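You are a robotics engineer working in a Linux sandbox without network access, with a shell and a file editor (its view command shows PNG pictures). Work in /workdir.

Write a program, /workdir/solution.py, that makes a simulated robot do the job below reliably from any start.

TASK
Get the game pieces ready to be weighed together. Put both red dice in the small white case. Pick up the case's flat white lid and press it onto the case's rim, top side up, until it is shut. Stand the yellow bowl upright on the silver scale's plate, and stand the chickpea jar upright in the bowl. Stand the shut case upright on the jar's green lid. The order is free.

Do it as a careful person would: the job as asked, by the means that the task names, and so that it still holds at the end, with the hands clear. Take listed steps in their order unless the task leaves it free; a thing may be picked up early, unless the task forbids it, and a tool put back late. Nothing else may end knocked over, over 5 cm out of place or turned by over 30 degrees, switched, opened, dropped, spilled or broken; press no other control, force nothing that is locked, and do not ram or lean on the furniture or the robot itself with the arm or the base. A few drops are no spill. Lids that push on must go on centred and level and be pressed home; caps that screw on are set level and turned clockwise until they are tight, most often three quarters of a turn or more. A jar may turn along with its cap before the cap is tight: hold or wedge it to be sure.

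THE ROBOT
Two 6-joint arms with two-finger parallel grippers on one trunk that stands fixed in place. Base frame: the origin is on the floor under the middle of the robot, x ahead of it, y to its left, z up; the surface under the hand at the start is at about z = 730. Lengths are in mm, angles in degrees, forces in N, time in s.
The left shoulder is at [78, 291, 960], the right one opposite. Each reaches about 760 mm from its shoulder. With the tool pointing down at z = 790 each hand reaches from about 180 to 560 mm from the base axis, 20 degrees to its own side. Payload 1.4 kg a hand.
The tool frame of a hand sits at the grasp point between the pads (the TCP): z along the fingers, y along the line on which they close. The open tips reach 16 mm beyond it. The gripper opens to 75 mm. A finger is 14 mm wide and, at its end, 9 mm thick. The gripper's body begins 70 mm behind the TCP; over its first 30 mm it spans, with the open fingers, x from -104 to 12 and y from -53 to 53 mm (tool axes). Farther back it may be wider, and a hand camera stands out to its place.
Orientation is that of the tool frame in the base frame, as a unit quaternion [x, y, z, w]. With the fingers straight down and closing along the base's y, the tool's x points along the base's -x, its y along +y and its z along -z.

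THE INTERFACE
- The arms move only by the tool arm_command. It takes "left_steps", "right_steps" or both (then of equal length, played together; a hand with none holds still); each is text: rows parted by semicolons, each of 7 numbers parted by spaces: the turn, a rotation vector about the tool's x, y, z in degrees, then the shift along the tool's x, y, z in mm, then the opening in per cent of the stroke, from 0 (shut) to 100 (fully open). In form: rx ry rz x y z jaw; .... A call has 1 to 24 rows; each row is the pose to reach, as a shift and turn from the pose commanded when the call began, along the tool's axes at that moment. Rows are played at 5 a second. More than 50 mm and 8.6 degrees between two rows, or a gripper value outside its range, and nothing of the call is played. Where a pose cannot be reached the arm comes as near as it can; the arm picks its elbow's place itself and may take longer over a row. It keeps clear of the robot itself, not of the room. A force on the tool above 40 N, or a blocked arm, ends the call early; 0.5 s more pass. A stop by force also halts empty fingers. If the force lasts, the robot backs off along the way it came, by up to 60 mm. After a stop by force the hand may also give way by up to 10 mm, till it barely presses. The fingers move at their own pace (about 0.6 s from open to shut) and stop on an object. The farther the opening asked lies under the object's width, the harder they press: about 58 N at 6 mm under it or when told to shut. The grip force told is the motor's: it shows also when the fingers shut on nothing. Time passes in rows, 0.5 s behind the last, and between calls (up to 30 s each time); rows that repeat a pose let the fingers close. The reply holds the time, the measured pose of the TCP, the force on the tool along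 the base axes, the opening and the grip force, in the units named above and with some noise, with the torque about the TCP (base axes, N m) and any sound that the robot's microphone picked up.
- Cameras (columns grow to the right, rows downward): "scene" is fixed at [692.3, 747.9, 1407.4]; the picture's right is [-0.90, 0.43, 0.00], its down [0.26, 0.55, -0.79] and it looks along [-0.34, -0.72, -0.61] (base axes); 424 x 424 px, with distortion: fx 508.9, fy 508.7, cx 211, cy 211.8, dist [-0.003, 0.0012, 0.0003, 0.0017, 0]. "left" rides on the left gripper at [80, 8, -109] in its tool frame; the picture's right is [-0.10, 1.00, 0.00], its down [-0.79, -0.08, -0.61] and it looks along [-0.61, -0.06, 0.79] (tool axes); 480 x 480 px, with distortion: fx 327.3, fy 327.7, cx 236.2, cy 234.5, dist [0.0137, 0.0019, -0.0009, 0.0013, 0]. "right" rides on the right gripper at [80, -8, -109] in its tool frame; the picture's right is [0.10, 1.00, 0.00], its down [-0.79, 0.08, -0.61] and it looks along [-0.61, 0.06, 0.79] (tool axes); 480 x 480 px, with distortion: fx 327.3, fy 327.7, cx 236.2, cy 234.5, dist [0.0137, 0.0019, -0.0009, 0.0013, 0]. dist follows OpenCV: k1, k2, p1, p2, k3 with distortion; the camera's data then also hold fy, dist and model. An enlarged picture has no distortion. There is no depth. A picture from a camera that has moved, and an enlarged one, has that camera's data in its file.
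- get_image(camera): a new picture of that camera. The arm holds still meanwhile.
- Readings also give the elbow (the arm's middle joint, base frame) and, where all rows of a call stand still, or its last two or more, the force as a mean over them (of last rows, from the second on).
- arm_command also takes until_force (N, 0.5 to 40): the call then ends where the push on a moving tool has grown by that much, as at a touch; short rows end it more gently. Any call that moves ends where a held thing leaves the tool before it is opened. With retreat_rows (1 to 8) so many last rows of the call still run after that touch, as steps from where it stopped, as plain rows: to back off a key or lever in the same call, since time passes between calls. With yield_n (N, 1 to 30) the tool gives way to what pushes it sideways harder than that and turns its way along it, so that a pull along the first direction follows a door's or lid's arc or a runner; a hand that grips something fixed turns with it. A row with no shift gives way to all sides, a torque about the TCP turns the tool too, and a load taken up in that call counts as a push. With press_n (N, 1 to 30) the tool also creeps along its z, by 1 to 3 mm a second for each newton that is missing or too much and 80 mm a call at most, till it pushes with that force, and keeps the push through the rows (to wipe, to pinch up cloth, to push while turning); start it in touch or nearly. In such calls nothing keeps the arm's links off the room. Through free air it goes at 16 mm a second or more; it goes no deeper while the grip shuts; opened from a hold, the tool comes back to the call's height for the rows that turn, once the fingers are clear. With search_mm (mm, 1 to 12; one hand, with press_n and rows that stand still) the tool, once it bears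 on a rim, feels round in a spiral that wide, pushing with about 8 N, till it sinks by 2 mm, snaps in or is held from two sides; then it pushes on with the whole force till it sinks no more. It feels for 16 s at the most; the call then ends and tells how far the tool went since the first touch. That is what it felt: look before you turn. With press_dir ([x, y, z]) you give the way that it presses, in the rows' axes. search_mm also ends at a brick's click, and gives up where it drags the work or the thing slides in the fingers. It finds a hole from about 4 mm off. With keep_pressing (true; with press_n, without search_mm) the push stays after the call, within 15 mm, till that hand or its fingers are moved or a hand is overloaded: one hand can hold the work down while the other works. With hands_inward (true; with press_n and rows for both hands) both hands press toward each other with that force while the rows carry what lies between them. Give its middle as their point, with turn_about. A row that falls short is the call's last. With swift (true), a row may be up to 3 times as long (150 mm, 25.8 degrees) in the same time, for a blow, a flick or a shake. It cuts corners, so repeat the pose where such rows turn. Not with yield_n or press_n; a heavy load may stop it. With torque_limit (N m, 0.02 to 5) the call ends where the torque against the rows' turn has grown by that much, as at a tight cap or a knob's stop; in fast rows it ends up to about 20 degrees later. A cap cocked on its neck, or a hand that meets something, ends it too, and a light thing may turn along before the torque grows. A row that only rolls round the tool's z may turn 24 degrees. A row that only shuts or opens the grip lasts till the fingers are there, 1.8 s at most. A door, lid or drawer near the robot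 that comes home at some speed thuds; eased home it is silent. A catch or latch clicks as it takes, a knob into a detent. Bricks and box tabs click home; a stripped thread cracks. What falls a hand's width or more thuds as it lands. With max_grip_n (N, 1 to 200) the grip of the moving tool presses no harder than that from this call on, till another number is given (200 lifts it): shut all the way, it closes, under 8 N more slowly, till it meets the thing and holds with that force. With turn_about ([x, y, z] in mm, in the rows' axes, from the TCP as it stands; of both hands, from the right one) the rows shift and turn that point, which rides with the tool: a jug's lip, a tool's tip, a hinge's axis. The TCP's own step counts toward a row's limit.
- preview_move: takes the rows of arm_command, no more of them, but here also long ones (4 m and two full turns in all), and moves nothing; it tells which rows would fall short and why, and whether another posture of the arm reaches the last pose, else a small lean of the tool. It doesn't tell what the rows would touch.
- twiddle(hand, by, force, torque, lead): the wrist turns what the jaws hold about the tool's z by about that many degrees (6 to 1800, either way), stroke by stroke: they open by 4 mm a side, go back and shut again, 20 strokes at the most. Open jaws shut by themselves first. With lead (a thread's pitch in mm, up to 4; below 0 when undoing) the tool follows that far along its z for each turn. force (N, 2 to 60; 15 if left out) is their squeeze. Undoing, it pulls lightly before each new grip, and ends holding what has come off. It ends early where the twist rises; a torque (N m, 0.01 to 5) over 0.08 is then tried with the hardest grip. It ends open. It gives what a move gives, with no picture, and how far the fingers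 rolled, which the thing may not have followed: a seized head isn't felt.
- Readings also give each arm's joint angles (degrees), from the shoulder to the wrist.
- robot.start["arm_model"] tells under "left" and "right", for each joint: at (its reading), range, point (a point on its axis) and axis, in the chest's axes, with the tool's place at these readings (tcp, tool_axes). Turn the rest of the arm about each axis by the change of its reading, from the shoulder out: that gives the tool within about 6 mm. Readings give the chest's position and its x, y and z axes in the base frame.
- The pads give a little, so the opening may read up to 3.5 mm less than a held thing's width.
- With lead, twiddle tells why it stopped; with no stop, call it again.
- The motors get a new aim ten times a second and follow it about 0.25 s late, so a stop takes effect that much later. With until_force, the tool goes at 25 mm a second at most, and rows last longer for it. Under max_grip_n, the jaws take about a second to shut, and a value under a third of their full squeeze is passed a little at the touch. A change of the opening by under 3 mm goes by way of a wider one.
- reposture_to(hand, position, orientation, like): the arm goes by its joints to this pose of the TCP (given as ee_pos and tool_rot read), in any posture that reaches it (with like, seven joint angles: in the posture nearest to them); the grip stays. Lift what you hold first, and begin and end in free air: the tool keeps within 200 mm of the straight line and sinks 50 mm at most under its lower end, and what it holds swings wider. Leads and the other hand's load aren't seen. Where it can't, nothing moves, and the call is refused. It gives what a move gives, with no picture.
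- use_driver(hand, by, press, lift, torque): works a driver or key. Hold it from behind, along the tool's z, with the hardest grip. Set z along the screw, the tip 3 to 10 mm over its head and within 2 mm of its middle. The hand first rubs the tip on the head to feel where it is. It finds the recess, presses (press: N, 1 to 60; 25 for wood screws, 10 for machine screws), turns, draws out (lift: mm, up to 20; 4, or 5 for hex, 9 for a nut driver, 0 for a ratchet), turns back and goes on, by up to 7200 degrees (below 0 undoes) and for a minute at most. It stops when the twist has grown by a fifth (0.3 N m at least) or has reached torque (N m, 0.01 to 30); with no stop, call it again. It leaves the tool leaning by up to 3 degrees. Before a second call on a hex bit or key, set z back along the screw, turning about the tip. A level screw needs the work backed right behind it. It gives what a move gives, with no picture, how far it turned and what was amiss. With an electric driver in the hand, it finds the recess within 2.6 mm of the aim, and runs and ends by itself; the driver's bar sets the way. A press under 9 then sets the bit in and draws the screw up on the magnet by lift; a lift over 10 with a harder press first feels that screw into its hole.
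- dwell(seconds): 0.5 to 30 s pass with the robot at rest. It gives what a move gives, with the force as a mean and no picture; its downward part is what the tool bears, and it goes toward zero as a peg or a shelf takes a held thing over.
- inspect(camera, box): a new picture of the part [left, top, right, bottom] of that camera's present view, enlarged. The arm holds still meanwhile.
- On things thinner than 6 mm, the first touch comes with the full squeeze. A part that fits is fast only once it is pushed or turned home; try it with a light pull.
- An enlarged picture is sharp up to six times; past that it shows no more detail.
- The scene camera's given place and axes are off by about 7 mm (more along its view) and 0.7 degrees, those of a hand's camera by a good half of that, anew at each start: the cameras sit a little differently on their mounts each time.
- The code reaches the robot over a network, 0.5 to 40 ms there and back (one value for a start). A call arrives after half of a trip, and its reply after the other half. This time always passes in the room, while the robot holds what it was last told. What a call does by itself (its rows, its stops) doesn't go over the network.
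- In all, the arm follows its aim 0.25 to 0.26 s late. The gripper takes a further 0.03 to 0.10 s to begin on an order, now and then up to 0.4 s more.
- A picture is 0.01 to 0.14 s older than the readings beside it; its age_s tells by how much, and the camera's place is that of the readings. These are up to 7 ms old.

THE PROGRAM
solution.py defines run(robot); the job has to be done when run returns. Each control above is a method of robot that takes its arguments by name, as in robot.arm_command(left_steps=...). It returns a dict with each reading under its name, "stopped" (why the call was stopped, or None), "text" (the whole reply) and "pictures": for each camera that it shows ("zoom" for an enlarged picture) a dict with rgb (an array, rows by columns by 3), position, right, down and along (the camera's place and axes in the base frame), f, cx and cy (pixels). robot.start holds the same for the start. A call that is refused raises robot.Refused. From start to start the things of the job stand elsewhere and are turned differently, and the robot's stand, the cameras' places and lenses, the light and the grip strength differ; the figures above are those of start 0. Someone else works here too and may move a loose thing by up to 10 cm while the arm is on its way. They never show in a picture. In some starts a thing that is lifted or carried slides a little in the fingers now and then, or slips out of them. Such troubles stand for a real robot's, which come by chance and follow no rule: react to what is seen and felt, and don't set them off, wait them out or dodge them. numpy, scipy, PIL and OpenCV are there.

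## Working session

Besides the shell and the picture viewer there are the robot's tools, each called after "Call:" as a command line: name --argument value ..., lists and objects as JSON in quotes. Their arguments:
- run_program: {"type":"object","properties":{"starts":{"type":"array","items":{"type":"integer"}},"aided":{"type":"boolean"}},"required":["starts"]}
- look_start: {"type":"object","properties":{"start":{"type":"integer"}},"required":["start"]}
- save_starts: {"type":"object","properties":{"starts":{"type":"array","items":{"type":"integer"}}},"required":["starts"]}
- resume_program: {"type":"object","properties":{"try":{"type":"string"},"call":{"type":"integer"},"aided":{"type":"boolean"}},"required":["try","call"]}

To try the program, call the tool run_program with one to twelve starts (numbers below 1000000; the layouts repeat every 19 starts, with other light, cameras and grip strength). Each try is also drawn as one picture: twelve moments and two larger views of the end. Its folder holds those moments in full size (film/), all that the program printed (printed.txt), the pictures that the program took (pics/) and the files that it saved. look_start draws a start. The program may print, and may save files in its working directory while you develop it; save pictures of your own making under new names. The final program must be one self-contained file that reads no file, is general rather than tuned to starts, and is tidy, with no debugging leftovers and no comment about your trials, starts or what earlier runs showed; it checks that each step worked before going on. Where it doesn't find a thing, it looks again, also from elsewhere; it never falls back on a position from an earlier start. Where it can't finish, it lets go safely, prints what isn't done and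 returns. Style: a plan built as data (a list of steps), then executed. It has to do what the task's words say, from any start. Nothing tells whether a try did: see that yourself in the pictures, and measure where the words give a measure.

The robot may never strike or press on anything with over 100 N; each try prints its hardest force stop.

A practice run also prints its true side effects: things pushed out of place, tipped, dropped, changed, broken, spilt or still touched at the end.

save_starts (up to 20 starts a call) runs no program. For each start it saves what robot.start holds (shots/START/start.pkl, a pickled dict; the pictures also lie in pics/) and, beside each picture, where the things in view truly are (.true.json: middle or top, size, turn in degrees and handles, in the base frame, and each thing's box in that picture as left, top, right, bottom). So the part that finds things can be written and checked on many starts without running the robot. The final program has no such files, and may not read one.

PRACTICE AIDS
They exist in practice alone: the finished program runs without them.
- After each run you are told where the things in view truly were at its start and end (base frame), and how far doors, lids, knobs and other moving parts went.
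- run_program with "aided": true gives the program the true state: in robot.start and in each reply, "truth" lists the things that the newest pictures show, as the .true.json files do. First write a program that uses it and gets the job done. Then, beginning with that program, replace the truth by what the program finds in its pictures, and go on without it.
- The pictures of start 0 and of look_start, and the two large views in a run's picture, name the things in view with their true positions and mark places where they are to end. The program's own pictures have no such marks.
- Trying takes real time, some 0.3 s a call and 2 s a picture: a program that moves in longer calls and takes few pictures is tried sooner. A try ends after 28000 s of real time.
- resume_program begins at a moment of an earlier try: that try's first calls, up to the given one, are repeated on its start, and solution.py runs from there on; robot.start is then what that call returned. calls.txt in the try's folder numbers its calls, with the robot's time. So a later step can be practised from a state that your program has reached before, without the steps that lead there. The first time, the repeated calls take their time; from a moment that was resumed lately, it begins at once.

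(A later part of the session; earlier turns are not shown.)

```bash
cd /workdir; cat src/60_arm.py src/70_eyes.py src/75_grips.py
```

```text
# ---------------------------------------------------------------- moving an arm

FULL_OPENING = 75.0
SLANT = tool_pose([0, 0, 0], 0, 60)[:3, :3]
CLEAR_HEIGHT, SHOULDER_RADIUS = 1000.0, 105.0
RAISED_CHANGES = sorted(itertools.product([30, 60, *range(0, -200, -15)], [0, 10, 20, 30, 45]),
                        key=lambda change: abs(change[0]) + 8 * change[1])
SOUNDS = ("snap",)
BEARING = 4.0            # N upward on the tool that friction alone does not give


class Trouble(Exception):
    """A move, a grip or a look did not go as planned."""


class Blocked(Trouble):
    """A step can't be done as things stand now."""


class Missing(Blocked):
    """A thing is to be seen from nowhere."""


class Room:
    """The table, the robot's beam and the things as obstacles for one hand and what it holds."""

    def __init__(self, belief, opening, load=None, skip=()):
        self.points, self.margins = hand_skin(opening)
        if load is not None:
            shape, frame = load
            carried = apply(frame, np.vstack([edge.points[::3] for edge in shape.edges]))
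            self.points = np.vstack([self.points, carried])
            self.margins = np.r_[self.margins, np.zeros(len(carried))]
        self.things = [(inverse(belief.pose(name)), thing.shape) for name, thing in belief.things.items()
                       if thing.frame is not None and not thing.holder and name not in skip]

    def clearance(self, points, margins):
        """How far some points keep from the things, beyond their margins."""
        least, margins = np.inf, np.broadcast_to(margins, len(points))
        for view, shape in self.things:
            local = apply(view, points)
            near = (np.hypot(local[:, 0], local[:, 1]) < shape.radius + 45) & (local[:, 2] < shape.height + 45)
            if near.any():
                for planes in shape.hulls:
                    outside = (local[near] @ planes[:, :3].T + planes[:, 3]).max(1)
                    least = min(least, (outside - margins[near]).min())
        return least

    def gap(self, hand, slack=0.0):
        """The least gap left at this pose of the hand; the table's and the beam's count for `slack` more."""
        points = apply(hand, self.points)
        return min((points[:, 2] - TABLE - self.margins).min() + slack, beam_gap(points) + slack,
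                   self.clearance(points, self.margins))


class Arm:
    """Brings one tool to true poses. `aim` is the pose last commanded, in the motors' own terms."""

    def __init__(self, robot, belief, side):
        self.robot, self.belief, self.side, self.chain = robot, belief, side, belief.chains[side]
        self.aim, self.opening, self.force = belief.readings[side], FULL_OPENING, np.zeros(3)
        self.load, self.heard = None, []

    def pose(self):
        return self.belief.pose(self.side)

    def width(self):
        return self.belief.openings[self.side]

    def holds(self, width):
        return abs(self.width() - width) < 5 and self.width() > 1.0

    def room(self, skip=()):
        load = None
        if self.load:
            load = self.belief.things[self.load].shape, inverse(self.pose()) @ self.belief.pose(self.load)
        return Room(self.belief, self.width(), load, skip)

    def polar(self, frame):
        """A pose as reach, bearing, height, yaw off the bearing, and lean."""
        offset = frame[:3, 3] - self.chain.points[0]
        bearing, yaw = heading(offset), heading(frame[:3, 1]) - 90
        lean = unturn(turn(-UP * yaw) @ frame[:3, :3] @ SLANT.T)
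        return np.r_[np.hypot(*offset[:2]), bearing, frame[2, 3], wrapped(yaw - bearing), lean]

    def framed(self, polar):
        reach, bearing, height, yaw = polar[:4]
        place = self.chain.points[0] + turn(UP * bearing) @ [reach, 0, 0]
        return pose(turn(UP * (bearing + yaw)) @ turn(polar[4:]) @ SLANT, [place[0], place[1], height])

    def leant(self, frame, angle):
        """The pose made less steep in the plane of the arm."""
        return nudged(frame, np.r_[0, 0, 0, turn(UP * heading(frame[:3, 3] - self.chain.points[0])) @ [0, -angle, 0]])

    def allows(self, joints, bend):
        """Whether the robot takes these angles with the elbow still bent by so many degrees, and other margins alike."""
        if joints is None or not bend < joints[2] < 160 or self.chain.room(joints) < bend / 4:
            return False
        outline = apply(self.chain.pose(joints), HAND_OUTLINE)
        shoulder_gap = np.linalg.norm(outline - self.chain.points[0], axis=1).min() - SHOULDER_RADIUS
        return min(beam_gap(outline) - BEAM_MARGIN, shoulder_gap) > bend / 4

    def reaches(self, frame, bend=28):
        """Whether the tool gets to a true pose."""
        joints = self.chain.solve(shifted(frame, -self.belief.footings[self.side][:3] @ self.belief.state))
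        return joints is not None and self.allows(joints - self.belief.part((self.side, "offset")), bend)

    def eased(self, aim):
        """An aim made just so much less steep as the wrist's range and a safely bent elbow demand.

        Near a straight elbow the joints' friction reads as a large force on the tool.
        """
        for angle in np.r_[np.arange(0, 4, 0.25), np.arange(4, 30, 0.75)]:
            joints = self.chain.solve(self.leant(aim, angle))
            if joints is not None and joints[2] > max(32 - 2 * angle, 24) and joints[3] < self.chain.range[3, 1] - 1:
                return self.leant(aim, angle)
        return aim

    def awkwardness(self, frame):
        reach, _, _, yaw = self.polar(frame)[:4]
        return (yaw / 22) ** 2 + (max(0, reach - 420) / 40) ** 2 / 2 + (max(0, 260 - reach) / 30) ** 2

    def can_place(self, frame, rise, room, bend):
        above = shifted(frame, UP * rise * bend / 36)
        return self.reaches(frame, bend) and self.reaches(above, bend) and room.gap(frame, 10) > 5

    def between(self, start, end, step):
        """Poses from one to another that swing round the shoulder and keep a carried thing level."""
        first, last = self.polar(start), self.polar(end)
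        change = last - first
        length = norm([change[0], np.radians(change[1]) * max(first[0], last[0]), change[2]])
        angle = abs(change[1] + change[3]) + norm(change[4:])
        count = int(max(length / step, angle / min(7.5, step / 4))) + 1
        return [self.framed(first + change * k / count) for k in range(1, count + 1)]

    def play(self, aims):
        way = [self.aim]
        for aim in aims:
            last, twist = way[-1], twist_between(way[-1], self.eased(aim))
            count = int(norm(twist[3:]) / 8) + 1
            way += [nudged(last, twist * k / count) for k in range(1, count + 1)]
        for first in range(1, len(way), 24):
            part = way[first:first + 24]
            steps = [inverse(self.aim) @ aim for aim in part]
            rows = [(*unturn(step[:3, :3]), *step[:3, 3], 100 * self.opening / FULL_OPENING) for step in steps]
            text = ";".join(" ".join(f"{value:.2f}" for value in row) for row in rows)
            reply = self.robot.arm_command(**{self.side + "_steps": text})
            self.belief.read(reply)
            self.aim, self.force = part[-1], np.array(reply[self.side + "_ft_force"])
            self.heard += [sound for sound in SOUNDS if sound in str(reply.get("heard"))]
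            debug.heard(reply)
            if reply["stopped"] or "out of reach" in reply["text"]:
                self.aim = self.belief.readings[self.side]
                raise Trouble(reply["stopped"] or "a pose is out of reach")

    def nudge(self, twist, step=8, rests=1):
        count = int(max(norm(twist[:3]) / step, norm(twist[3:]) / min(7.5, step / 2))) + 1
        aims = [nudged(self.aim, twist * k / count) for k in range(1, count + 1)]
        self.play(aims + aims[-1:] * rests)

    def miss(self, goal):
        """The twist by which the reading has to change for the tool to be at a true pose."""
        return twist_between(self.belief.readings[self.side], self.belief.reading_for(self.side, goal))

    def borne(self, gap):
        """Whether something bears the tool; far above where it should, that takes a clearer force."""
        return self.force[2] > BEARING * (2 if gap > 8 else 1)

    def settle(self, goal, tolerance, step=8):
        """Corrects the aim until the tool rests within some mm of a pose; tells whether it does."""
        gain = 1.0
        for _ in range(9):
            miss = self.miss(goal)
            if norm(miss[:3] * [1, 1, 0.7]) < tolerance and norm(miss[3:]) < 0.4 + 0.4 * tolerance:
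                return True
            if miss[2] < 0 and self.borne(-miss[2]):
                return False
            self.nudge(miss * gain, step)
            gain = 0.8
        return False

    def grip(self, opening):
        rows = 2 + int(abs(opening - self.width()) / 25)
        self.opening = opening
        self.play([self.aim] * rows)

    def free(self, corners, room, lane):
        """Whether a way through true poses keeps 20 mm clear; for a lane at each end, nearly as clear as that end."""
        ends = [(end[:3, 3], room.gap(end) - 3) for end in (self.pose(), corners[-1])]
        stops = [self.belief.readings[self.side]] + [self.belief.reading_for(self.side, corner) for corner in corners]
        for start, end in zip(stops, stops[1:]):
            for aim in map(self.eased, self.between(start, end, 25)):
                joints = self.chain.solve(aim, stretch=True)
                frame = self.belief.hand_at(self.side, aim, joints)[0]
                wanted = min(20, *(gap + max(0, norm(frame[:3, 3] - place) - lane) / 5 for place, gap in ends))
                if room.gap(frame) < wanted or norm((aim - stops[0])[:3, 3]) > 30 and not self.allows(joints, 3):
                    return False
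        return True

    def route(self, goal, room):
        """Corner poses of a free way to a pose: straight there, or else over the obstacles and round the beam."""
        start = self.pose()
        heights = [None, *np.arange(max(start[2, 3], goal[2, 3]), 1130, 25)]
        for lane, wide, height in itertools.product((0, 90), (False, True), heights):
            first, last = ([self.off_beam(end)] if wide else [] for end in (start, goal))
            over = [] if height is None else [self.raised(end, height) for end in first + last or (start, goal)]
            corners = first + over + last + [goal]
            if self.free(corners, room, lane):
                return corners
        raise Blocked("there is no free way")

    def off_beam(self, frame):
        """The pose moved ahead so far that the hand can rise past the beam."""
        column = np.vstack([apply(frame, HAND_OUTLINE) + UP * height for height in (0, 40, 80)])
        ahead = next((ahead for ahead in range(0, 80, 10) if beam_gap(column + [ahead, 0, 0]) > 35), 80)
        return shifted(frame, [ahead, 0, 0])

    def raised(self, frame, height):
        """The pose at another height, drawn in, put out or less steep as far as the arm demands."""
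        polar = self.polar(frame)
        polar[2] = height
        for reach, angle in RAISED_CHANGES:
            result = self.leant(self.framed(polar + reach * np.eye(7)[0]), angle)
            if self.reaches(result, 32):
                return result
        return self.framed(polar)

    def follow(self, corners):
        """Passes through true poses in free air, keeping the lead that makes up for a load's weight."""
        lead = twist_between(self.belief.readings[self.side], self.aim) * (self.belief.payloads[self.side] > 0.1)
        aims = [self.aim]
        for corner in corners:
            aim = nudged(self.belief.reading_for(self.side, corner), lead)
            aims += self.between(aims[-1], aim, 28 if self.load else 45)
        self.play(aims[1:] + aims[-1:] * 2)

    def travel(self, goal):
        self.follow(self.route(goal, self.room()))

    def lower(self, goal):
        """Creeps down to a pose, correcting sideways, until it is there or something stops it."""
        gaps = [-self.miss(goal)[2]]
        while gaps[-1] > 0.7 and not self.borne(gaps[-1]) and len(gaps) < 25:
            if len(gaps) > 3 and gaps[-1] < 8 and gaps[-4] - gaps[-1] < 1.2:
                break
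            step = 0.6 * self.miss(goal)
            step[2] = -np.clip(0.4 * gaps[-1], 2.5, 10)
            self.nudge(step, 4)
            gaps.append(-self.miss(goal)[2])
        debug("   lower", len(gaps), self.miss(goal), self.force)

    def bear(self, force, sound=None):
        """Presses straight down, harder and harder, up to a force or until a sound is heard."""
        start = self.belief.readings[self.side][2, 3]
        for _ in range(int(force / 2) + 6):
            if self.force[2] > force or sound in self.heard or self.belief.readings[self.side][2, 3] < start - 12:
                break
            aimed, lead = self.chain.solve(self.aim, True), self.chain.give(self.belief.joints[self.side], -2 * UP)
            self.nudge(twist_between(self.chain.pose(aimed), self.chain.pose(aimed + lead)), 5)
        debug("   bear", _, round(start - self.belief.readings[self.side][2, 3], 1), self.force, self.heard)

    def relax(self):
        """Aims at the pose that the tool has, so that it springs nowhere when the fingers move."""
        self.nudge(twist_between(self.aim, self.belief.readings[self.side]), 10, 2)

    def lift_off(self):
        """Raises the fingertips just clear of what they touch."""
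        self.relax()
        level = self.belief.readings[self.side]
        for _ in range(10):
            miss = twist_between(self.belief.readings[self.side], level)
            if miss[2] < -0.7:
                return
            self.nudge(np.r_[0.6 * miss[:2], 2.5, 0.6 * miss[3:]])

    def rise(self):
        """Goes straight up over all that stands on the table."""
        start = self.off_beam(self.pose())
        if start[2, 3] < CLEAR_HEIGHT - 20:
            self.follow([start] + [self.raised(start, z) for z in np.linspace(start[2, 3], CLEAR_HEIGHT, 4)[1:]])
# ---------------------------------------------------------------- looking

FOUND_DOUBT = np.array([5, 5, 0.01, 0.01, 0.01, 9])
FINE = ("die", "lid", "case")
FINGERS_SEEN = 0.7
RIVAL_YAWS = {"die": (0, 22, 45, 67), "scale": (0, 180)}
HELD_DRIFT = np.array([0.7, 0.2, 0.7, 0.3, 1.0, 0.3])
HELD_SLIDE = np.array([6, 1, 6, 2, 10, 2])


class Eyes:
    """Takes pictures and feeds them to the belief."""

    def __init__(self, robot, belief):
        self.robot, self.belief = robot, belief
        self.views = {camera: Picture(camera, data) for camera, data in robot.start["pictures"].items()}
        self.unsure = {side for side in SIDES if not belief.sight(self.views[side], side, FINGERS_SEEN)}

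    def develop(self, camera, data):
        """Makes a picture of a reply; a hand camera's place in it is the arm's newest reading."""
        picture = Picture(camera, data)
        if camera in SIDES:
            self.belief.readings[camera] = picture.given @ inverse(self.belief.mounts[camera])
        return picture

    def picture(self, camera):
        """A new picture; a hand's camera whose mount is still unsure is tied to its fingers by it."""
        picture = self.views[camera] = self.develop(camera, self.robot.get_image(camera=camera)["pictures"][camera])
        if camera in self.unsure and self.belief.sight(picture, camera, FINGERS_SEEN):
            self.unsure.remove(camera)
        return picture

    def close_up(self, camera, names, margin=25):
        """An enlarged picture of the place where some things are thought to be, if that is in view."""
        view, into, corners = self.views[camera], inverse(self.belief.camera(camera)[0]), []
        for name in names:
            shape = self.belief.things[name].shape
            seen = apply(into @ self.belief.pose(name), UP * shape.height / 2)
            middle = view.project(seen)
            if seen[2] > 40 and 0 < middle.min() and middle.max() < view.size:
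                radius = (np.hypot(shape.radius, shape.height / 2) + margin) * view.focus[0] / seen[2]
                corners += [middle - radius, middle + radius]
        if not corners:
            return None
        low, high = np.min(corners, 0), np.max(corners, 0)
        side = int(np.clip((high - low).max(), view.size / 6, view.size - 2))
        left, top = np.clip((low + high - side) / 2, 0, view.size - side).astype(int).tolist()
        reply = self.robot.inspect(camera=camera, box=[left, top, left + side, top + side])
        return self.develop(camera, reply["pictures"]["zoom"])

    def recognise(self, picture, name, lenient):
        """Sights a thing; if lenient, it allows for a nudge or a slide in the fingers where that fails."""
        belief, held = self.belief, self.belief.things[name].holder
        belief.loosen(name, HELD_DRIFT if held else 0.25 * STANDING)
        verdict = belief.sight(picture, name, belief.things[name].plausible)
        debug.note(name, verdict)
        if verdict == 0 and lenient:
            saved = belief.snapshot()
            belief.loosen(name, HELD_SLIDE if held else 7 * STANDING)
            verdict = belief.sight(picture, name, CERTAIN)
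            debug.note("(again)", verdict)
            if not verdict:
                belief.restore(saved)
        return verdict

    def study(self, picture, names, lenient=False):
        """Sights things in a picture, the large ones first; gives each one's verdict."""
        names = sorted(names, key=lambda name: -self.belief.things[name].shape.radius)
        verdicts = {name: self.recognise(picture, name, lenient) for name in names}
        debug.flush(picture)
        return verdicts

    def examine(self, camera, names):
        closer = self.close_up(camera, names)
        return self.study(closer, names, lenient=True) if closer else {}

    def look(self, camera, *wanted):
        """Looks with one camera, and closer at small or missed things among the wanted; gives the verdicts."""
        belief = self.belief
        if camera not in SIDES:
            in_view = any(belief.share(self.views[camera], name) > 0.3 for name in wanted)
            return self.examine(camera, wanted) if in_view else {}
        verdicts = self.study(self.picture(camera), belief.known())
        doubtful = [name for name in wanted
                    if verdicts[name] == 0 or verdicts[name] and belief.things[name].kind in FINE]
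        for name, verdict in self.examine(camera, doubtful).items():
            verdicts[name] = verdict or verdicts[name]
        return verdicts

    def crowded(self, name, frame):
        """Whether another thing already stands at a place."""
        belief, shape = self.belief, self.belief.things[name].shape
        for other in belief.known():
            taken = belief.things[other].shape
            apart = norm((belief.pose(other) - frame)[:2, 3])
            if other != name and not belief.things[other].holder and abs(belief.pose(other)[2, 3] - frame[2, 3]) < 5 \
                    and apart < 0.5 * (shape.radius + taken.radius) + 12:
                return True
        return False

    def recall(self, name, picture):
        """Whether a lost thing shows where it last stood after all."""
        belief, last = self.belief, self.belief.things[name].last
        if last is None or self.crowded(name, last):
            return False
        saved = belief.snapshot()
        belief.put(name, last, 2 * STANDING)
        if belief.share(picture, name) > 0.5 and self.examine(picture.camera, [name]).get(name):
            return True
        belief.restore(saved)
        return False

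    def search(self, name, picture, height):
        """Looks for a thing all over a picture; a find counts only if a close-up bears it out."""
        belief, camera, kind = self.belief, picture.camera, self.belief.things[name].kind
        eye, saved = belief.camera(camera)[0], belief.snapshot()
        guesses = red_spots(picture, eye, height) if kind == "die" \
            else candidates(picture, SHAPES[kind], eye, height, belief.screens(camera, name))
        for guess in guesses:
            if self.crowded(name, guess):
                continue
            belief.spot(name, camera, guess, FOUND_DOUBT)
            closer, trials = self.close_up(camera, [name], 20), []
            for yaw in RIVAL_YAWS.get(kind, (0,)) if closer else ():
                belief.restore(saved)
                belief.spot(name, camera, guess @ upright([0, 0, 0], yaw), FOUND_DOUBT)
                quality = belief.sight(closer, name) or 0
                trials.append((quality * belief.share(closer, name) ** 0.5, quality, belief.snapshot()))
                debug.note(f"search {name}", quality)
            _, quality, state = max(trials, key=lambda trial: trial[0], default=(0, 0, saved))
            debug.flush(picture)
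            if quality >= CERTAIN:
                belief.restore(state)
                return True
            belief.restore(saved)
        return False
# ---------------------------------------------------------------- grips

# frame: the tool in the thing's axes; way: the direction of the approach in tool axes; depth: how
# far the tips pass the thing's top; width: what the shut fingers should read.
Grasp = namedtuple("Grasp", "frame way depth opening width cost")
PAD = np.array([-2.0, 0.0, 10.0])


def level_grasps(height, clearance, sides, pitches, spare, depth):
    """Grips with the fingers closing level; `sides` lists each azimuth with the width across it."""
    result = []
    for azimuth, width, cost in sides:
        for pitch in pitches:
            frame = tool_pose([0, 0, 0], azimuth, pitch)
            frame = shifted(frame, UP * height - apply(frame, PAD))
            frame = shifted(frame, UP * max(0, clearance - apply(frame, FINGER[0])[:, 2].min()))
            result.append(Grasp(frame, UP, depth, min(width + spare, FULL_OPENING), width, cost + abs(90 - pitch) / 2))
    return result


def rim_grasps():
    """Grips on the bowl's wall, one finger inside, leaning along the rim by various angles."""
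    result = []
    for azimuth in range(0, 360, 15):
        for flip in (0, 180):
            for lean in (0, 15, 30, 42, 50, 56):
                wall = pose(turn([-17, 0, 0]) @ turn([0, 0, flip]), [0, 63.0, 41.0])
                slope = tool_pose([0, 0, 0], 0, 90 - lean)
                frame = upright([0, 0, 0], azimuth) @ wall @ shifted(slope, -apply(slope, PAD))
                result.append(Grasp(frame, -slope[2, :3], 24, 42, 4, lean / 2))
    return result


STEEP, ANY_PITCH = (120, 110, 100, 90, 82, 74, 66, 58, 50), (110, 100, 90, 80, 70, 60, 50, 42, 35, 29, 23, 18)
LID_SIDES = [(0, 39, 0), (180, 39, 0), (90, 55, 8), (270, 55, 8)]
GRASPS = {
    "die": level_grasps(8, 5.5, [(a, 16, abs(wrapped(a, 90))) for a in range(0, 360, 15)], STEEP, 24, 15),
    "lid": level_grasps(4, 0.5, LID_SIDES, STEEP, 22, 10),
    "bowl": rim_grasps(),
    "jar": level_grasps(104, 0, [(a, 57, 0) for a in range(0, 360, 15)], ANY_PITCH, 30, 38),
    "shut case": level_grasps(58, 0, LID_SIDES, ANY_PITCH[:-2], 24, 38) + level_grasps(68, 0, LID_SIDES, [23], 24, 38),
}


def backed(frame, way, distance):
    return frame @ pose(None, -distance * np.asarray(way))
```

```bash
cd /workdir; cat src/80_job.py
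```

```text
# ---------------------------------------------------------------- the job

THINGS = {"bowl": "bowl", "jar": "jar", "scale": "scale", "case": "case", "lid": "lid", "die 1": "die", "die 2": "die"}
MASSES = {"bowl": 0.2, "jar": 0.35}
STAND_OFF = 45
STRAINS = ((40, 0), (32, 15), (22, 50))          # the least bend of the elbow, and what so little costs
FREE_IN_GRIP, GRIP_DOUBT = [1, 0, 1, 0, 1, 0], [2, 1, 2.5, 2.5, 3, 4]          # in tool axes
# Where a hand goes to look about: reach, bearing, azimuth (both toward its own side) and pitch.
OUTLOOKS = [(270, -10, -15, 70), (270, 10, 20, 88), (270, -25, -70, 88), (270, 20, 55, 70), (400, 0, 0, 75),
            (400, -20, -50, 70)]
# A place for a thing: what it stands on (None for the table), the poses on that which will do, and
# how high above them the thing is brought in.
Seat = namedtuple("Seat", "support frames rise")


class Job:
    """Finds, fetches and sets down the things."""

    def __init__(self, robot):
        self.belief = Belief(robot.start, THINGS)
        self.eyes = Eyes(robot, self.belief)
        self.arms = {side: Arm(robot, self.belief, side) for side in SIDES}
        self.working, self.grasp, self.ground, self.failed = None, None, [], []
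        self.heights, self.packed, self.unfound = dict.fromkeys(THINGS, TABLE), set(), set()

    # ---- finding things

    def park(self, arm):
        sign = SIDES[arm.side]
        arm.travel(tool_pose([260, 440 * sign, CLEAR_HEIGHT], 30 * sign, 80))

    def use(self, arm):
        """Makes way for one arm."""
        for other in self.arms.values():
            if other is not arm and self.working in (None, other):
                other.rise()
                self.park(other)
        self.working = arm

    def outlooks(self):
        """Yields new pictures from all cameras, then from one place after another."""
        first = [self.working.side] if self.working else []
        for camera in dict.fromkeys([*first, "scene", *SIDES]):
            yield self.eyes.picture(camera)
        carrier = next((arm for arm in self.arms.values() if arm.load), None)
        for arm in self.arms.values():
            arm.rise()
            if arm is carrier:
                arm.travel(arm.framed(np.r_[380, 30 * SIDES[arm.side], arm.polar(arm.pose())[2], 0,
                                            arm.polar(arm.pose())[4:]]))
            else:
                self.park(arm)
        yield self.eyes.picture("scene")
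        for arm in sorted(self.arms.values(), key=lambda arm: arm is carrier):
            if arm is carrier:
                self.put_away()
            sign = SIDES[arm.side]
            for reach, bearing, azimuth, pitch in OUTLOOKS:
                self.working = self.working if carrier else arm
                place = arm.framed(np.r_[reach, bearing * sign, CLEAR_HEIGHT, 0, 0, 0, 0])[:3, 3]
                arm.travel(tool_pose(place, azimuth * sign, pitch))
                yield self.eyes.picture(arm.side)
            self.park(arm)

    def survey(self):
        """Finds all the things, and ties the hands' cameras to them."""
        self.find(THINGS, itertools.chain([self.eyes.views["scene"]], self.outlooks()))
        for side in SIDES:
            self.eyes.look(side)

    def review(self):
        """Checks the things against a new picture of the scene, and finds again any that has moved or is lost."""
        belief, picture = self.belief, self.eyes.picture("scene")
        for name, verdict in self.eyes.study(picture, belief.known()).items():
            if verdict == 0 and not belief.things[name].holder and not self.eyes.look("scene", name).get(name):
                saved = belief.snapshot()
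                belief.forget(name)
                if not self.discover(name, picture):
                    belief.restore(saved)
        debug.stale()
        self.find([name for name in THINGS if name not in self.unfound])

    def discover(self, name, picture):
        if not (self.eyes.recall(name, picture)
                or any(self.eyes.search(name, picture, height) for height in {TABLE, self.heights[name]})):
            return False
        thing, place = self.belief.things[name], self.belief.pose(name)[:3, 3]
        if thing.last is not None and norm(place - thing.last[:3, 3]) < 5:
            thing.plausible = max(0.85 * thing.plausible, 0.3)          # it was there, but hard to see
        self.heights[name] = place[2]
        self.ground.append(place[:2])
        self.unfound.discard(name)
        debug("found", name, picture.camera, self.belief.pose(name)[:3, 3])
        return True

    def find(self, names, outlooks=None):
        """Searches for those of the things whose place is not known."""
        missing = [name for name in names if name and name not in self.belief.known() and name not in self.packed]
        outlooks = outlooks or self.outlooks()
        while missing:
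            picture = next(outlooks, None)
            if picture is None:
                self.unfound.update(missing)
                raise Missing("can't find the " + " and the ".join(missing))
            self.eyes.study(picture, self.belief.known())
            missing = [name for name in missing if not self.discover(name, picture)]

    def lose(self, name):
        self.belief.forget(name)
        raise Trouble(f"the {name} is not where it was")

    def glance(self, name, *others):
        """The working hand's verdict on a thing; where that is in doubt, the scene camera has a say."""
        verdict = self.eyes.look(self.working.side, name, *others)[name]
        second = None if verdict else self.eyes.look("scene", name).get(name)
        return verdict if second is None else second

    # ---- choosing an arm and a grip

    def goals(self, seat):
        support = self.belief.pose(seat.support) if seat.support else np.eye(4)
        return [support @ frame for frame in seat.frames]

    def placings(self, arm, local, seat):
        """The hand's poses that bring a thing, held at `local`, to a seat; the easiest first."""
        grip, result = inverse(local), []
        for k, goal in enumerate(self.goals(seat)):
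            hand = goal @ grip
            if abs(hand[2, 1] - grip[2, 1]) < 0.12:
                result.append((arm.awkwardness(hand) + tilt(seat.frames[k]) / 2, k, hand))
        return sorted(result, key=lambda placing: placing[:2])

    def misgivings(self, name, arm, grasp):
        """A cost on grips like those that have failed on this thing."""
        return 30 * sum(norm(twist_between(grasp.frame, frame)[3:]) < 25
                        for thing, side, frame in self.failed if (thing, side) == (name, arm.side))

    def choose(self, name, frame, seat):
        """The easiest arm and grip that take a thing from a pose to a seat, or None."""
        grasps = GRASPS[self.belief.things[name].kind]
        picks = [(grasp.cost + arm.awkwardness(frame @ grasp.frame) + self.misgivings(name, arm, grasp), arm, grasp)
                 for arm in self.arms.values() for grasp in grasps]
        picks = sorted((pick for pick in picks if pick[0] < 130), key=lambda pick: pick[0])
        rooms = {opening: [Room(self.belief, opening, None, skip) for skip in ([name], [name, seat.support])]
                 for opening in {grasp.opening for grasp in grasps}}
        best = (np.inf, None)
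        for (bend, strain), (cost, arm, grasp) in itertools.product(STRAINS, picks):
            cost += strain
            if cost < best[0]:
                hand, (here, there) = frame @ grasp.frame, rooms[grasp.opening]
                start = backed(hand, grasp.way, grasp.depth + STAND_OFF)
                if not all(arm.reaches(stop, bend) for stop in (hand, start, shifted(hand, 30 * UP))):
                    continue
                gap = min(here.gap(hand, 10), here.gap(start, 10))
                cost += 6 * max(0, 6 - gap) if gap > -2 else np.inf
                for more, _, end in self.placings(arm, inverse(grasp.frame), seat)[:10] if cost < best[0] else ():
                    if cost + more < best[0] and arm.can_place(end, seat.rise, there, bend):
                        best = (cost + more, (arm, grasp))
        return best[1]

    def rests(self, name):
        """Yields free seats on the table, among the places where things have been seen to stand."""
        shape, outline = self.belief.things[name].shape, ConvexHull(self.ground, qhull_options="QJ").equations
        others = Room(self.belief, 0, None, [name])
        places = [np.array([x, y, TABLE]) for x in range(280, 640, 20) for y in range(-460, 480, 20)]
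        taken = []
        for place in sorted(places, key=lambda p: norm(p[:2] - [460, 0])):
            if (outline[:, :2] @ place[:2] + outline[:, 2]).max() < 10 - shape.radius / 2 \
                    and all(norm(place - other) > 60 for other in taken) \
                    and others.clearance(place + circle(shape.radius, 10, steps=16), 0) > 20 \
                    and others.clearance(place + circle(shape.radius / 2, 10, steps=8), 0) > 20:
                taken.append(place)
                if not shape.period:
                    yield Seat(None, [upright(place, yaw) for yaw in range(0, 360, 10)], 35)
                for yaw in range(0, shape.period, 45):
                    yield Seat(None, [upright(place, yaw + more) for more in range(0, 360, shape.period)], 35)

    # ---- fetching and setting down

    def fetch(self, name, seat):
        """Gets a thing into a hand that can bring it to a seat, by way of the table if need be."""
        if self.belief.things[name].holder:
            return
        self.put_away()
        choice = self.choose(name, self.belief.pose(name), seat)
        if choice is None:
            for rest in itertools.islice(self.rests(name), 24):
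                first = self.choose(name, self.goals(rest)[0], seat) and self.choose(name, self.belief.pose(name), rest)
                if first:
                    self.pick(name, *first)
                    self.set_down(rest)
                    raise Trouble(f"the {name} needed another grip")
            raise Blocked(f"no grip takes the {name} to the {seat.support}")
        self.pick(name, *choice)

    def pick(self, name, arm, grasp):
        belief = self.belief
        debug("pick", name, arm.side, arm.polar(belief.pose(name) @ grasp.frame))
        self.use(arm)
        self.grasp = grasp

        def goal(distance):
            return backed(belief.pose(name) @ grasp.frame, grasp.way, distance)

        def aim():
            if self.glance(name) == 0:
                self.failed.pop()
                self.lose(name)

        self.failed.append((name, arm.side, grasp.frame))
        arm.grip(grasp.opening)
        arm.travel(self.vantage(name, goal(grasp.depth + STAND_OFF), 0.55))
        aim()
        if norm(arm.miss(goal(grasp.depth + STAND_OFF))[:3]) > 35:
            arm.travel(goal(grasp.depth + STAND_OFF))
        arm.settle(goal(grasp.depth + 14), 3, 12)
        aim()
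        arm.settle(goal(grasp.depth + 12), 2)
        arm.settle(goal(0), 1.5, 6)
        debug("  at grasp", arm.miss(goal(0)), arm.force)
        debug.truth(name)
        if name == "lid":
            arm.bear(BEARING)
        if norm(arm.miss(goal(0))[:3]) > 9:
            raise Trouble(f"the fingers did not get round the {name}")
        if arm.force[2] > BEARING and grasp.depth < 20:
            belief.touch(arm.side, TABLE)
        if arm.force[2] > 3:
            arm.lift_off()
        arm.grip(0)
        debug("  width", arm.width())
        if not arm.holds(grasp.width):
            self.lose(name)
        planned = inverse(grasp.frame)
        slid = twist_between(planned, inverse(arm.pose()) @ belief.pose(name)) * FREE_IN_GRIP
        belief.put(name, arm.pose() @ nudged(planned, slid), GRIP_DOUBT, arm.side)
        arm.load, belief.payloads[arm.side] = name, MASSES.get(name, 0.0)
        lifted = shifted(arm.pose(), 35 * UP)
        arm.settle(lifted, 5)
        self.eyes.look(arm.side, name)
        debug.truth(name)
        if not arm.holds(grasp.width):
            raise Trouble(f"the {name} slipped out")
        self.failed.pop()

    def vantage(self, name, around, enough):
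        """A pose near another, with the same lean, from which the hand's camera sees enough of a thing."""
        belief, arm, saved = self.belief, self.working, self.belief.snapshot()
        ahead = turn(UP * (heading(around[:3, 1]) - 90))
        shifts = [ahead @ [-back, side, up] for back in (0, 50, 100, 150) for side in (0, 55, -55, 110, -110)
                  for up in (0, 45)]
        best, room = (-1, around), arm.room()
        for shift in sorted(shifts, key=norm):
            frame = shifted(around, shift)
            if best[0] < enough - norm(shift) / 800 and (not shift.any() or arm.reaches(frame) and room.gap(frame) > 15):
                belief.suppose(arm.side, frame)
                merit = min(belief.share(self.eyes.views[arm.side], name), enough) - norm(shift) / 800
                best = max(best, (merit, frame), key=lambda b: b[0])
        belief.restore(saved)
        return best[1]

    def bring(self, seat):
        """Carries the held thing over a seat; gives a function for the hand's pose some mm above it."""
        belief, arm = self.belief, self.working
        name = arm.load

        def local():
            return inverse(arm.pose()) @ belief.pose(name)

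        room = Room(belief, arm.width(), None, [seat.support])
        way = next((k for bend, angle in ((32, 0), (22, 0), (15, 0), (15, 4))
                    for _, k, hand in self.placings(arm, local(), seat)
                    if arm.can_place(arm.leant(hand, angle), seat.rise, room, bend)), None)
        if way is None:
            self.failed.append((name, arm.side, self.grasp.frame))
            self.put_away()
            raise Trouble(f"the {name} can't get there as it is held")

        def goal(height):
            return shifted(self.goals(seat)[way] @ inverse(local()), UP * height)

        if seat.support:
            enough = 0.95 if belief.things[seat.support].kind in FINE else 0.6
            arm.travel(self.vantage(seat.support, goal(seat.rise), enough))
            if not self.glance(seat.support, name):
                self.lose(seat.support)
        arm.travel(goal(seat.rise))
        return goal

    def home_in(self, goal, seat, height, tolerance):
        """Settles the held thing some mm over its seat, by a fresh look at both."""
        arm = self.working
        names = [name for name in (seat.support, arm.load) if name]
        arm.settle(goal(height + 3), 2.5)
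        verdicts = {**self.eyes.look("scene", *names), **{
            name: verdict for name, verdict in self.eyes.look(arm.side, *names).items() if verdict is not None}}
        if not arm.holds(self.grasp.width):
            raise Trouble(f"the {arm.load} slipped out")
        if verdicts.get(seat.support) == 0 and not self.eyes.look("scene", seat.support).get(seat.support):
            arm.settle(goal(seat.rise), 5)
            self.lose(seat.support)
        arm.settle(goal(height), tolerance)
        debug.truth(*names)

    def let_go(self, opening):
        """Opens the hand, and gives the name and pose of what it held."""
        arm = self.working
        name, frame = arm.load, self.belief.pose(arm.load)
        arm.load, self.belief.payloads[arm.side] = None, 0.0
        self.belief.forget(name)
        arm.grip(opening)
        return name, frame

    def withdraw(self):
        arm, grasp = self.working, self.grasp
        start = arm.pose()
        arm.settle(backed(start, grasp.way, grasp.depth + 8), 6, 7)
        arm.settle(backed(start, grasp.way, grasp.depth + STAND_OFF), 15, 20)

    def set_down(self, seat):
        """Stands the held thing on a seat and draws the hand back."""
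        arm, goal = self.working, self.bring(seat)
        self.home_in(goal, seat, 16, 1.5)
        arm.lower(goal(0))
        arm.bear(3)
        debug.truth(arm.load)
        if abs(arm.miss(goal(0))[2]) > 12:
            arm.settle(goal(seat.rise), 5)
            raise Trouble(f"the {arm.load} did not come down where it should")
        arm.relax()
        name, frame = self.let_go(self.grasp.opening)
        self.heights[name] = self.goals(seat)[0][2, 3]
        self.belief.put(name, upright([*frame[:2, 3], self.heights[name]], heading(frame[:3, 0])), 4 * STANDING)
        self.withdraw()
        debug.truth(name)

    def put_away(self):
        """Stands whatever is held on any free part of the table."""
        arm = self.working
        if arm is None or not arm.load:
            return None
        local, room = inverse(arm.pose()) @ self.belief.pose(arm.load), Room(self.belief, arm.width())
        for rest in self.rests(arm.load):
            if any(arm.can_place(hand, rest.rise, room, 30) for _, _, hand in self.placings(arm, local, rest)):
                return self.set_down(rest)
        raise Trouble(f"there is no room for the {arm.load}")

    def unload(self):
        """Lowers what could not be put away straight down until it is borne, and lets it go there."""
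        arm = self.working
        if arm and arm.load:
            arm.lower(shifted(arm.pose(), UP * (TABLE - self.belief.pose(arm.load)[2, 3])))
            arm.bear(3)
            arm.relax()
            self.let_go(self.grasp.opening)
            self.withdraw()

    def recover(self):
        """Frees an empty hand from wherever it was stopped."""
        arm = self.working
        if arm is None or arm.load and arm.holds(self.grasp.width):
            return
        arm.relax()
        if arm.load:
            self.let_go(arm.width())
        if arm.pose()[2, 3] < CLEAR_HEIGHT - 20:
            arm.grip(self.grasp.opening)
            self.withdraw()

    def confirm(self, name, support):
        """Sights a thing on its support, free to lean; it counts as lost if no camera shows it there."""
        belief, arm = self.belief, self.working
        belief.loosen(name, [2, 2, 1.5, 3, 3, 2])
        seen = self.eyes.look(arm.side, support, name)[name]
        seen = self.eyes.look("scene", support, name).get(name) or seen
        if not seen:
            arm.travel(self.vantage(name, shifted(arm.pose(), 30 * UP), 0.6))
            seen = self.eyes.look(arm.side, support, name)[name]
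        if not seen:
            self.lose(name)
```

```bash
cd /workdir; cat src/90_plan.py; cat dev/build.py dev/ed.py dev/lib.py; ls dev src
```

```text
# ---------------------------------------------------------------- the steps

# Where a thing is to stand on its support, how high it is brought in, and how far off it may end.
Stand = namedtuple("Stand", "place rise leeway")
STANDS = {"bowl": Stand(PLATE_MIDDLE, 40, 44), "jar": Stand(UP * BOWL_FLOOR, 75, 12), "case": Stand(UP * JAR_HEIGHT, 32, 12)}


def turned_seats(place, step):
    return [upright(place, yaw) for yaw in range(0, 360, step)]


def put_die_in(job, name, support):
    """Lets a die go just over the case's mouth, the fingers staying out of it; then it may lie nowhere else."""
    leans = [np.zeros(3)] + [axis * lean for axis in np.eye(3)[:2] for lean in (-30, -15, 15, 30)]
    seat = Seat(support, [frame @ pose(turn(lean)) @ pose(None, -8 * UP) for lean in leans
                          for frame in turned_seats(UP * (CASE_HEIGHT + 10), 90)], 40)
    job.fetch(name, seat)
    arm, goal = job.working, job.bring(seat)
    job.home_in(goal, seat, 12, 1.5)
    arm.lower(goal(1))
    debug.truth(name, support)
    if norm(arm.miss(goal(0))[:2]) > 4 or not arm.holds(job.grasp.width):
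        arm.settle(goal(25), 4)
        raise Trouble(f"the {name} is not over the case's mouth")
    job.packed.add(name)
    job.let_go(arm.width() + 6)
    arm.settle(shifted(arm.pose(), 50 * UP), 8, 10)
    if not job.eyes.look(arm.side, support)[support]:
        job.belief.forget(support)
    if any(job.discover(name, picture) for picture in (job.eyes.views[arm.side], job.eyes.picture("scene"))):
        job.packed.remove(name)
        raise Trouble(f"the {name} lies outside the case")
    debug.truth("die", "case")


def press_lid_on(job, name, support):
    """Sets the lid over the rim and presses until it snaps home, which it may still do as the hand lets up.

    A lid that catches on the rim rocks the case toward that side, so the next try is aimed a little that way.
    """
    seat, bias = Seat(support, turned_seats(UP * LID_SEAT, 180), 50), np.zeros(3)
    job.fetch(name, seat)
    arm, centred = job.working, job.bring(seat)

    def goal(height):
        return shifted(centred(height), bias)

    arm.heard.clear()
    arm.settle(goal(32), 2.5)
    for _ in range(4):
        job.eyes.look(arm.side, support, name)
        job.home_in(goal, seat, 18, 0.8)
        arm.lower(goal(2))
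        arm.bear(14, "snap")
        debug.truth(name, support)
        across = job.belief.pose(support)[:3, 1]
        rocked = -arm.miss(goal(0))[:3] @ across
        debug("   rocked", round(rocked, 1), bias)
        if "snap" not in arm.heard:
            arm.relax()
        if "snap" not in arm.heard:
            arm.settle(goal(32), 2.5, 6)
        if "snap" in arm.heard:
            break
        bias += 0.7 * across * np.sign(rocked) * (abs(rocked) > 1.5)
    else:
        raise Trouble("the lid did not snap home")
    arm.lower(goal(0))
    arm.bear(10)
    arm.relax()
    job.packed.add(name)
    job.belief.things[support].kind = "shut case"
    job.belief.loosen(support, 2 * STANDING)
    job.let_go(job.grasp.opening)
    job.withdraw()
    debug.truth(name, support)
    if not job.eyes.look(arm.side, support)[support]:
        job.belief.forget(support)


def stand_on(job, name, support, shift=0):
    """Stands a thing upright on its support, and sees that it stays there."""
    stand = STANDS[name]
    seat = Seat(support, turned_seats(stand.place + shift, 10), stand.rise)
    job.fetch(name, seat)
    job.set_down(seat)
    job.confirm(name, support)
    debug("  stands", (inverse(job.belief.pose(support)) @ job.belief.pose(name))[:3, 3] - stand.place - shift, round(tilt(job.belief.pose(name)), 1))
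    if not stands(job, name, support):
        raise Trouble(f"the {name} stands badly on the {support}")


def stand_on_plate(job, name, support):
    """Uses the plate's middle, or a place a little nearer where the stack would be at arm's length."""
    scale = job.belief.pose(support)
    back = min(((arm.chain.points[0] - apply(scale, PLATE_MIDDLE)) * [1, 1, 0] for arm in job.arms.values()), key=norm)
    stand_on(job, name, support, scale[:3, :3].T @ back / norm(back) * np.clip((norm(back) - 660) / 2, 0, 36))


def stands(job, name, support):
    belief, stand = job.belief, STANDS[name]
    if not {name, support} <= set(belief.known()) or belief.things[name].holder:
        return False
    frame = inverse(belief.pose(support)) @ belief.pose(name)
    miss = frame[:3, 3] - stand.place
    return norm(miss[:2]) < stand.leeway and abs(miss[2]) < 9 and tilt(frame) < 6


def packed(job, name, _):
    return name in job.packed


Step = namedtuple("Step", "words action check thing support after")
PLAN = [
    Step("put the first die in the case", put_die_in, packed, "die 1", "case", ()),
    Step("put the second die in the case", put_die_in, packed, "die 2", "case", ()),
    Step("press the lid onto the case", press_lid_on, packed, "lid", "case", ("die 1", "die 2")),
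    Step("stand the bowl on the scale", stand_on_plate, stands, "bowl", "scale", ()),
    Step("stand the jar in the bowl", stand_on, stands, "jar", "bowl", ("bowl",)),
    Step("stand the case on the jar", stand_on, stands, "case", "jar", ("lid", "bowl", "jar")),
]
ATTEMPTS = 6


def attempt(robot, job, action, *arguments):
    """Runs an action and gives its trouble, if any; it leaves the hands fit to go on."""
    try:
        action(*arguments)
        return None
    except (Trouble, robot.Refused) as trouble:
        print("  trouble:", trouble)
        try:
            job.recover()
        except (Trouble, robot.Refused) as further:
            print("  trouble:", further)
        return trouble


def run(robot):
    job, queue, chances = Job(robot), list(PLAN), dict.fromkeys(PLAN, ATTEMPTS)
    attempt(robot, job, job.survey)
    while True:
        attempt(robot, job, job.review)
        done = {step.thing for step in PLAN if step.check(job, step.thing, step.support)}
        due = [step for step in queue if step.thing not in done and done.issuperset(step.after) and chances[step] > 0]
        if not due:
            break
        step = min(due, key=lambda step: bool(job.unfound & {step.thing, step.support}))
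        print(step.words)
        trouble = attempt(robot, job, job.find, [step.thing, step.support]) \
            or attempt(robot, job, step.action, job, step.thing, step.support)
        chances[step] -= ATTEMPTS if isinstance(trouble, Missing) else 1
        if isinstance(trouble, Blocked):
            queue.sort(key=lambda other: other is step)
    attempt(robot, job, job.put_away)
    attempt(robot, job, job.unload)
    for arm in job.arms.values():
        attempt(robot, job, job.park, arm)
    undone = [step.words for step in PLAN if step.thing not in done]
    print("not done: " + "; ".join(undone) if undone else "the job is done")
import glob,sys,re
# usage: build.py [extra.py]  -> dev build with logging; build.py final -> plain
src='\n\n'.join(open(f).read().strip('\n')+'\n' for f in sorted(glob.glob('/workdir/src/*.py')))
if sys.argv[1:]==['final']:
    src=re.sub(r'(?m)^ *debug[(.].*\n','',src)
else:
    src+='\n\n'+open('/workdir/dev/rec.py').read()+open('/workdir/dev/dbg.py').read()+'\nnp.set_printoptions(precision=1,suppress=True,linewidth=170)\n'
    for f in sys.argv[1:]: src+='\n'+open(f).read()
    src+='\n_run=run\ndef run(robot):\n    R=Rec(robot);init=Belief.__init__;debug.robot=R\n    def hook(self,*a): init(self,*a);R.belief=self\n    Belief.__init__=hook\n    _run(R)\n'
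open('/workdir/solution.py','w').write(src)
def sub(f,a,b,n=1):
    f='/workdir/'+f;s=open(f).read();assert s.count(a)>=1,(f,a);assert n==0 or s.count(a)==1,('many',f,a);open(f,'w').write(s.replace(a,b))
def cut(f,a,b,new):
    f='/workdir/'+f;s=open(f).read();i=s.index(a);j=s.index(b,i+1) if b else len(s);open(f,'w').write(s[:i]+new+s[j:])
import glob,sys,os
sys.path.insert(0,'/workdir/dev')
for f in sorted(glob.glob('/workdir/src/*.py')): exec(compile(open(f).read(),f,'exec'))
exec(open('/workdir/dev/dbg.py').read().split('_print=')[0]);debug.quiet=True
from rec import load,pic
import pickle
np.set_printoptions(precision=2,suppress=True,linewidth=170)
NAMES={'small case':'case','small case lid':'lid','bowl':'bowl','chickpea jar lid':'jar','dice':'die','kitchen scale pan':'scale'}
ALL={'bowl':'bowl','jar':'jar','scale':'scale','die 1':'die','die 2':'die','case':'case','lid':'lid'}
def truth_poses(truth):
    out={}
    for t in truth:
        if t['name'] in NAMES:
            n=NAMES[t['name']];p=np.array(t.get('centre',t.get('top')),float);R=turn([0,0,t['yaw']]);p[2]=730
            if n=='scale':p=p-R@[0,17.5,0]
            if n=='die':n='die 2' if 'die 1' in out else 'die 1'
            out[n]=pose(R,p)
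    return out
def decoded(r): return {**r,'pictures':{c:pic(p) for c,p in r['pictures'].items()}}
def overlay(B,P,names=None):
    im=P.rgb[:,:,::-1].copy()
    for n in names or [n for n,t in B.things.items() if t.frame is not None]:
        sh=open_fingers(B.openings[n]) if n in SIDES else B.things[n].shape
        fr=inverse(B.camera(P.camera)[0])@B.pose(n)
        for t in traces_of(P,sh,fr,B.screens(P.camera,n),60)[0]:
            for u in t.pixels: cv2.circle(im,(int(u[0]*16),int(u[1]*16)),10,(255,0,255),-1,cv2.LINE_AA,4)
    return im
def montage(ims,cols=4,size=400,path='/workdir/pics/m.png'):
    ims=[cv2.resize(i,(size,size),interpolation=cv2.INTER_AREA) for i in ims]
    while len(ims)%cols: ims.append(ims[0]*0)
    cv2.imwrite(path,np.vstack([np.hstack(ims[i:i+cols]) for i in range(0,len(ims),cols)]))

def pictures_of(run):
    L=load('/workdir/runs/'+run);st=decoded(L[0][2]);return st,[(n,k,r) for n,k,r,_ in L[1:] if r['pictures']]
def restore(st,entry):
    n,k,r=entry;b=r['belief'];B=Belief(st,{n:t[0] for n,t in b['things'].items()})
    for key in ('state','spread'):setattr(B,key,b[key].copy())
    for key in ('joints','readings','openings','payloads'):setattr(B,key,dict(b[key]))
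    for n,(kind,frame,holder) in b['things'].items():B.things[n].frame=frame;B.things[n].holder=holder
    return B,Picture(k['camera'],pic(list(r['pictures'].values())[0]))
def closeup(B,P,name,size=480,fit=None):
    sh=open_fingers(B.openings[name]) if name in SIDES else B.things[name].shape
    fr=inverse(B.camera(P.camera)[0])@B.pose(name) if fit is None else fit
    c=apply(fr,UP*sh.height/2);u=P.project(c);r=1.25*np.hypot(sh.radius,sh.height/2)*P.focus[0]/c[2];k=size/2/r
    im=cv2.warpAffine(P.rgb[:,:,::-1],np.array([[k,0,size/2-k*u[0]],[0,k,size/2-k*u[1]]]),(size,size),flags=cv2.INTER_CUBIC)
    for t in traces_of(P,sh,fr,B.screens(P.camera,name),50)[0]:
        for v in (t.pixels-u)*k+size/2: cv2.circle(im,(int(v[0]*16),int(v[1]*16)),16,(255,0,255),-1,cv2.LINE_AA,4)
    return im
def job_at(run,j):
    """A Job with the belief logged at picture j, and no robot."""
    import types
    st,P=pictures_of(run);J=Job(types.SimpleNamespace(start=st));B,p=restore(st,P[j]);J.belief=J.eyes.belief=B
    for a in J.arms.values():a.belief=B;a.aim=B.readings[a.side]
    for n,t in B.things.items():
        if t.holder:J.working=J.arms[t.holder];J.working.load=n
        if t.frame is not None:J.ground.append(B.pose(n)[:2,3])
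    return J
dev:
build.py
bundle.py
bundle2.py
cal.py
cal2.py
calls.py
chain.py
data.pkl
data2.pkl
dbg.py
dg.sh
e1.py
e2.py
e3.py
e4.py
e5.py
e6.py
e7.py
e8.py
e9.py
ed.py
err.py
fitcam.py
fr.npy
kin.py
lib.py
mk_set.py
over.py
rec.py
show.py
t_11.py
t_44.py
t_47.py
t_aim.py
t_beam.py
t_body.py
t_cand.py
t_creep.py
t_depth.py
t_edge.py
t_edge2.py
t_force.py
t_fr.py
t_hand.py
t_hand2.py
t_hit.py
t_lay.py
t_lid.py
t_lid2.py
t_lid3.py
t_mount.py
t_mount2.py
t_near.py
t_o.py
t_o2.py
t_o3.py
t_o4.py
t_ov.py
t_plan.py
t_q.py
t_scale.py
t_slide.py
t_state.py
t_stiff.py
t_touch.py
vis0.py
x_aided.py
x_body.py
x_hand.py
x_lid.py
x_settle.py

src:
10_geometry.py
20_shapes.py
30_vision.py
40_chain.py
50_belief.py
60_arm.py
70_eyes.py
75_grips.py
80_job.py
90_plan.py
```

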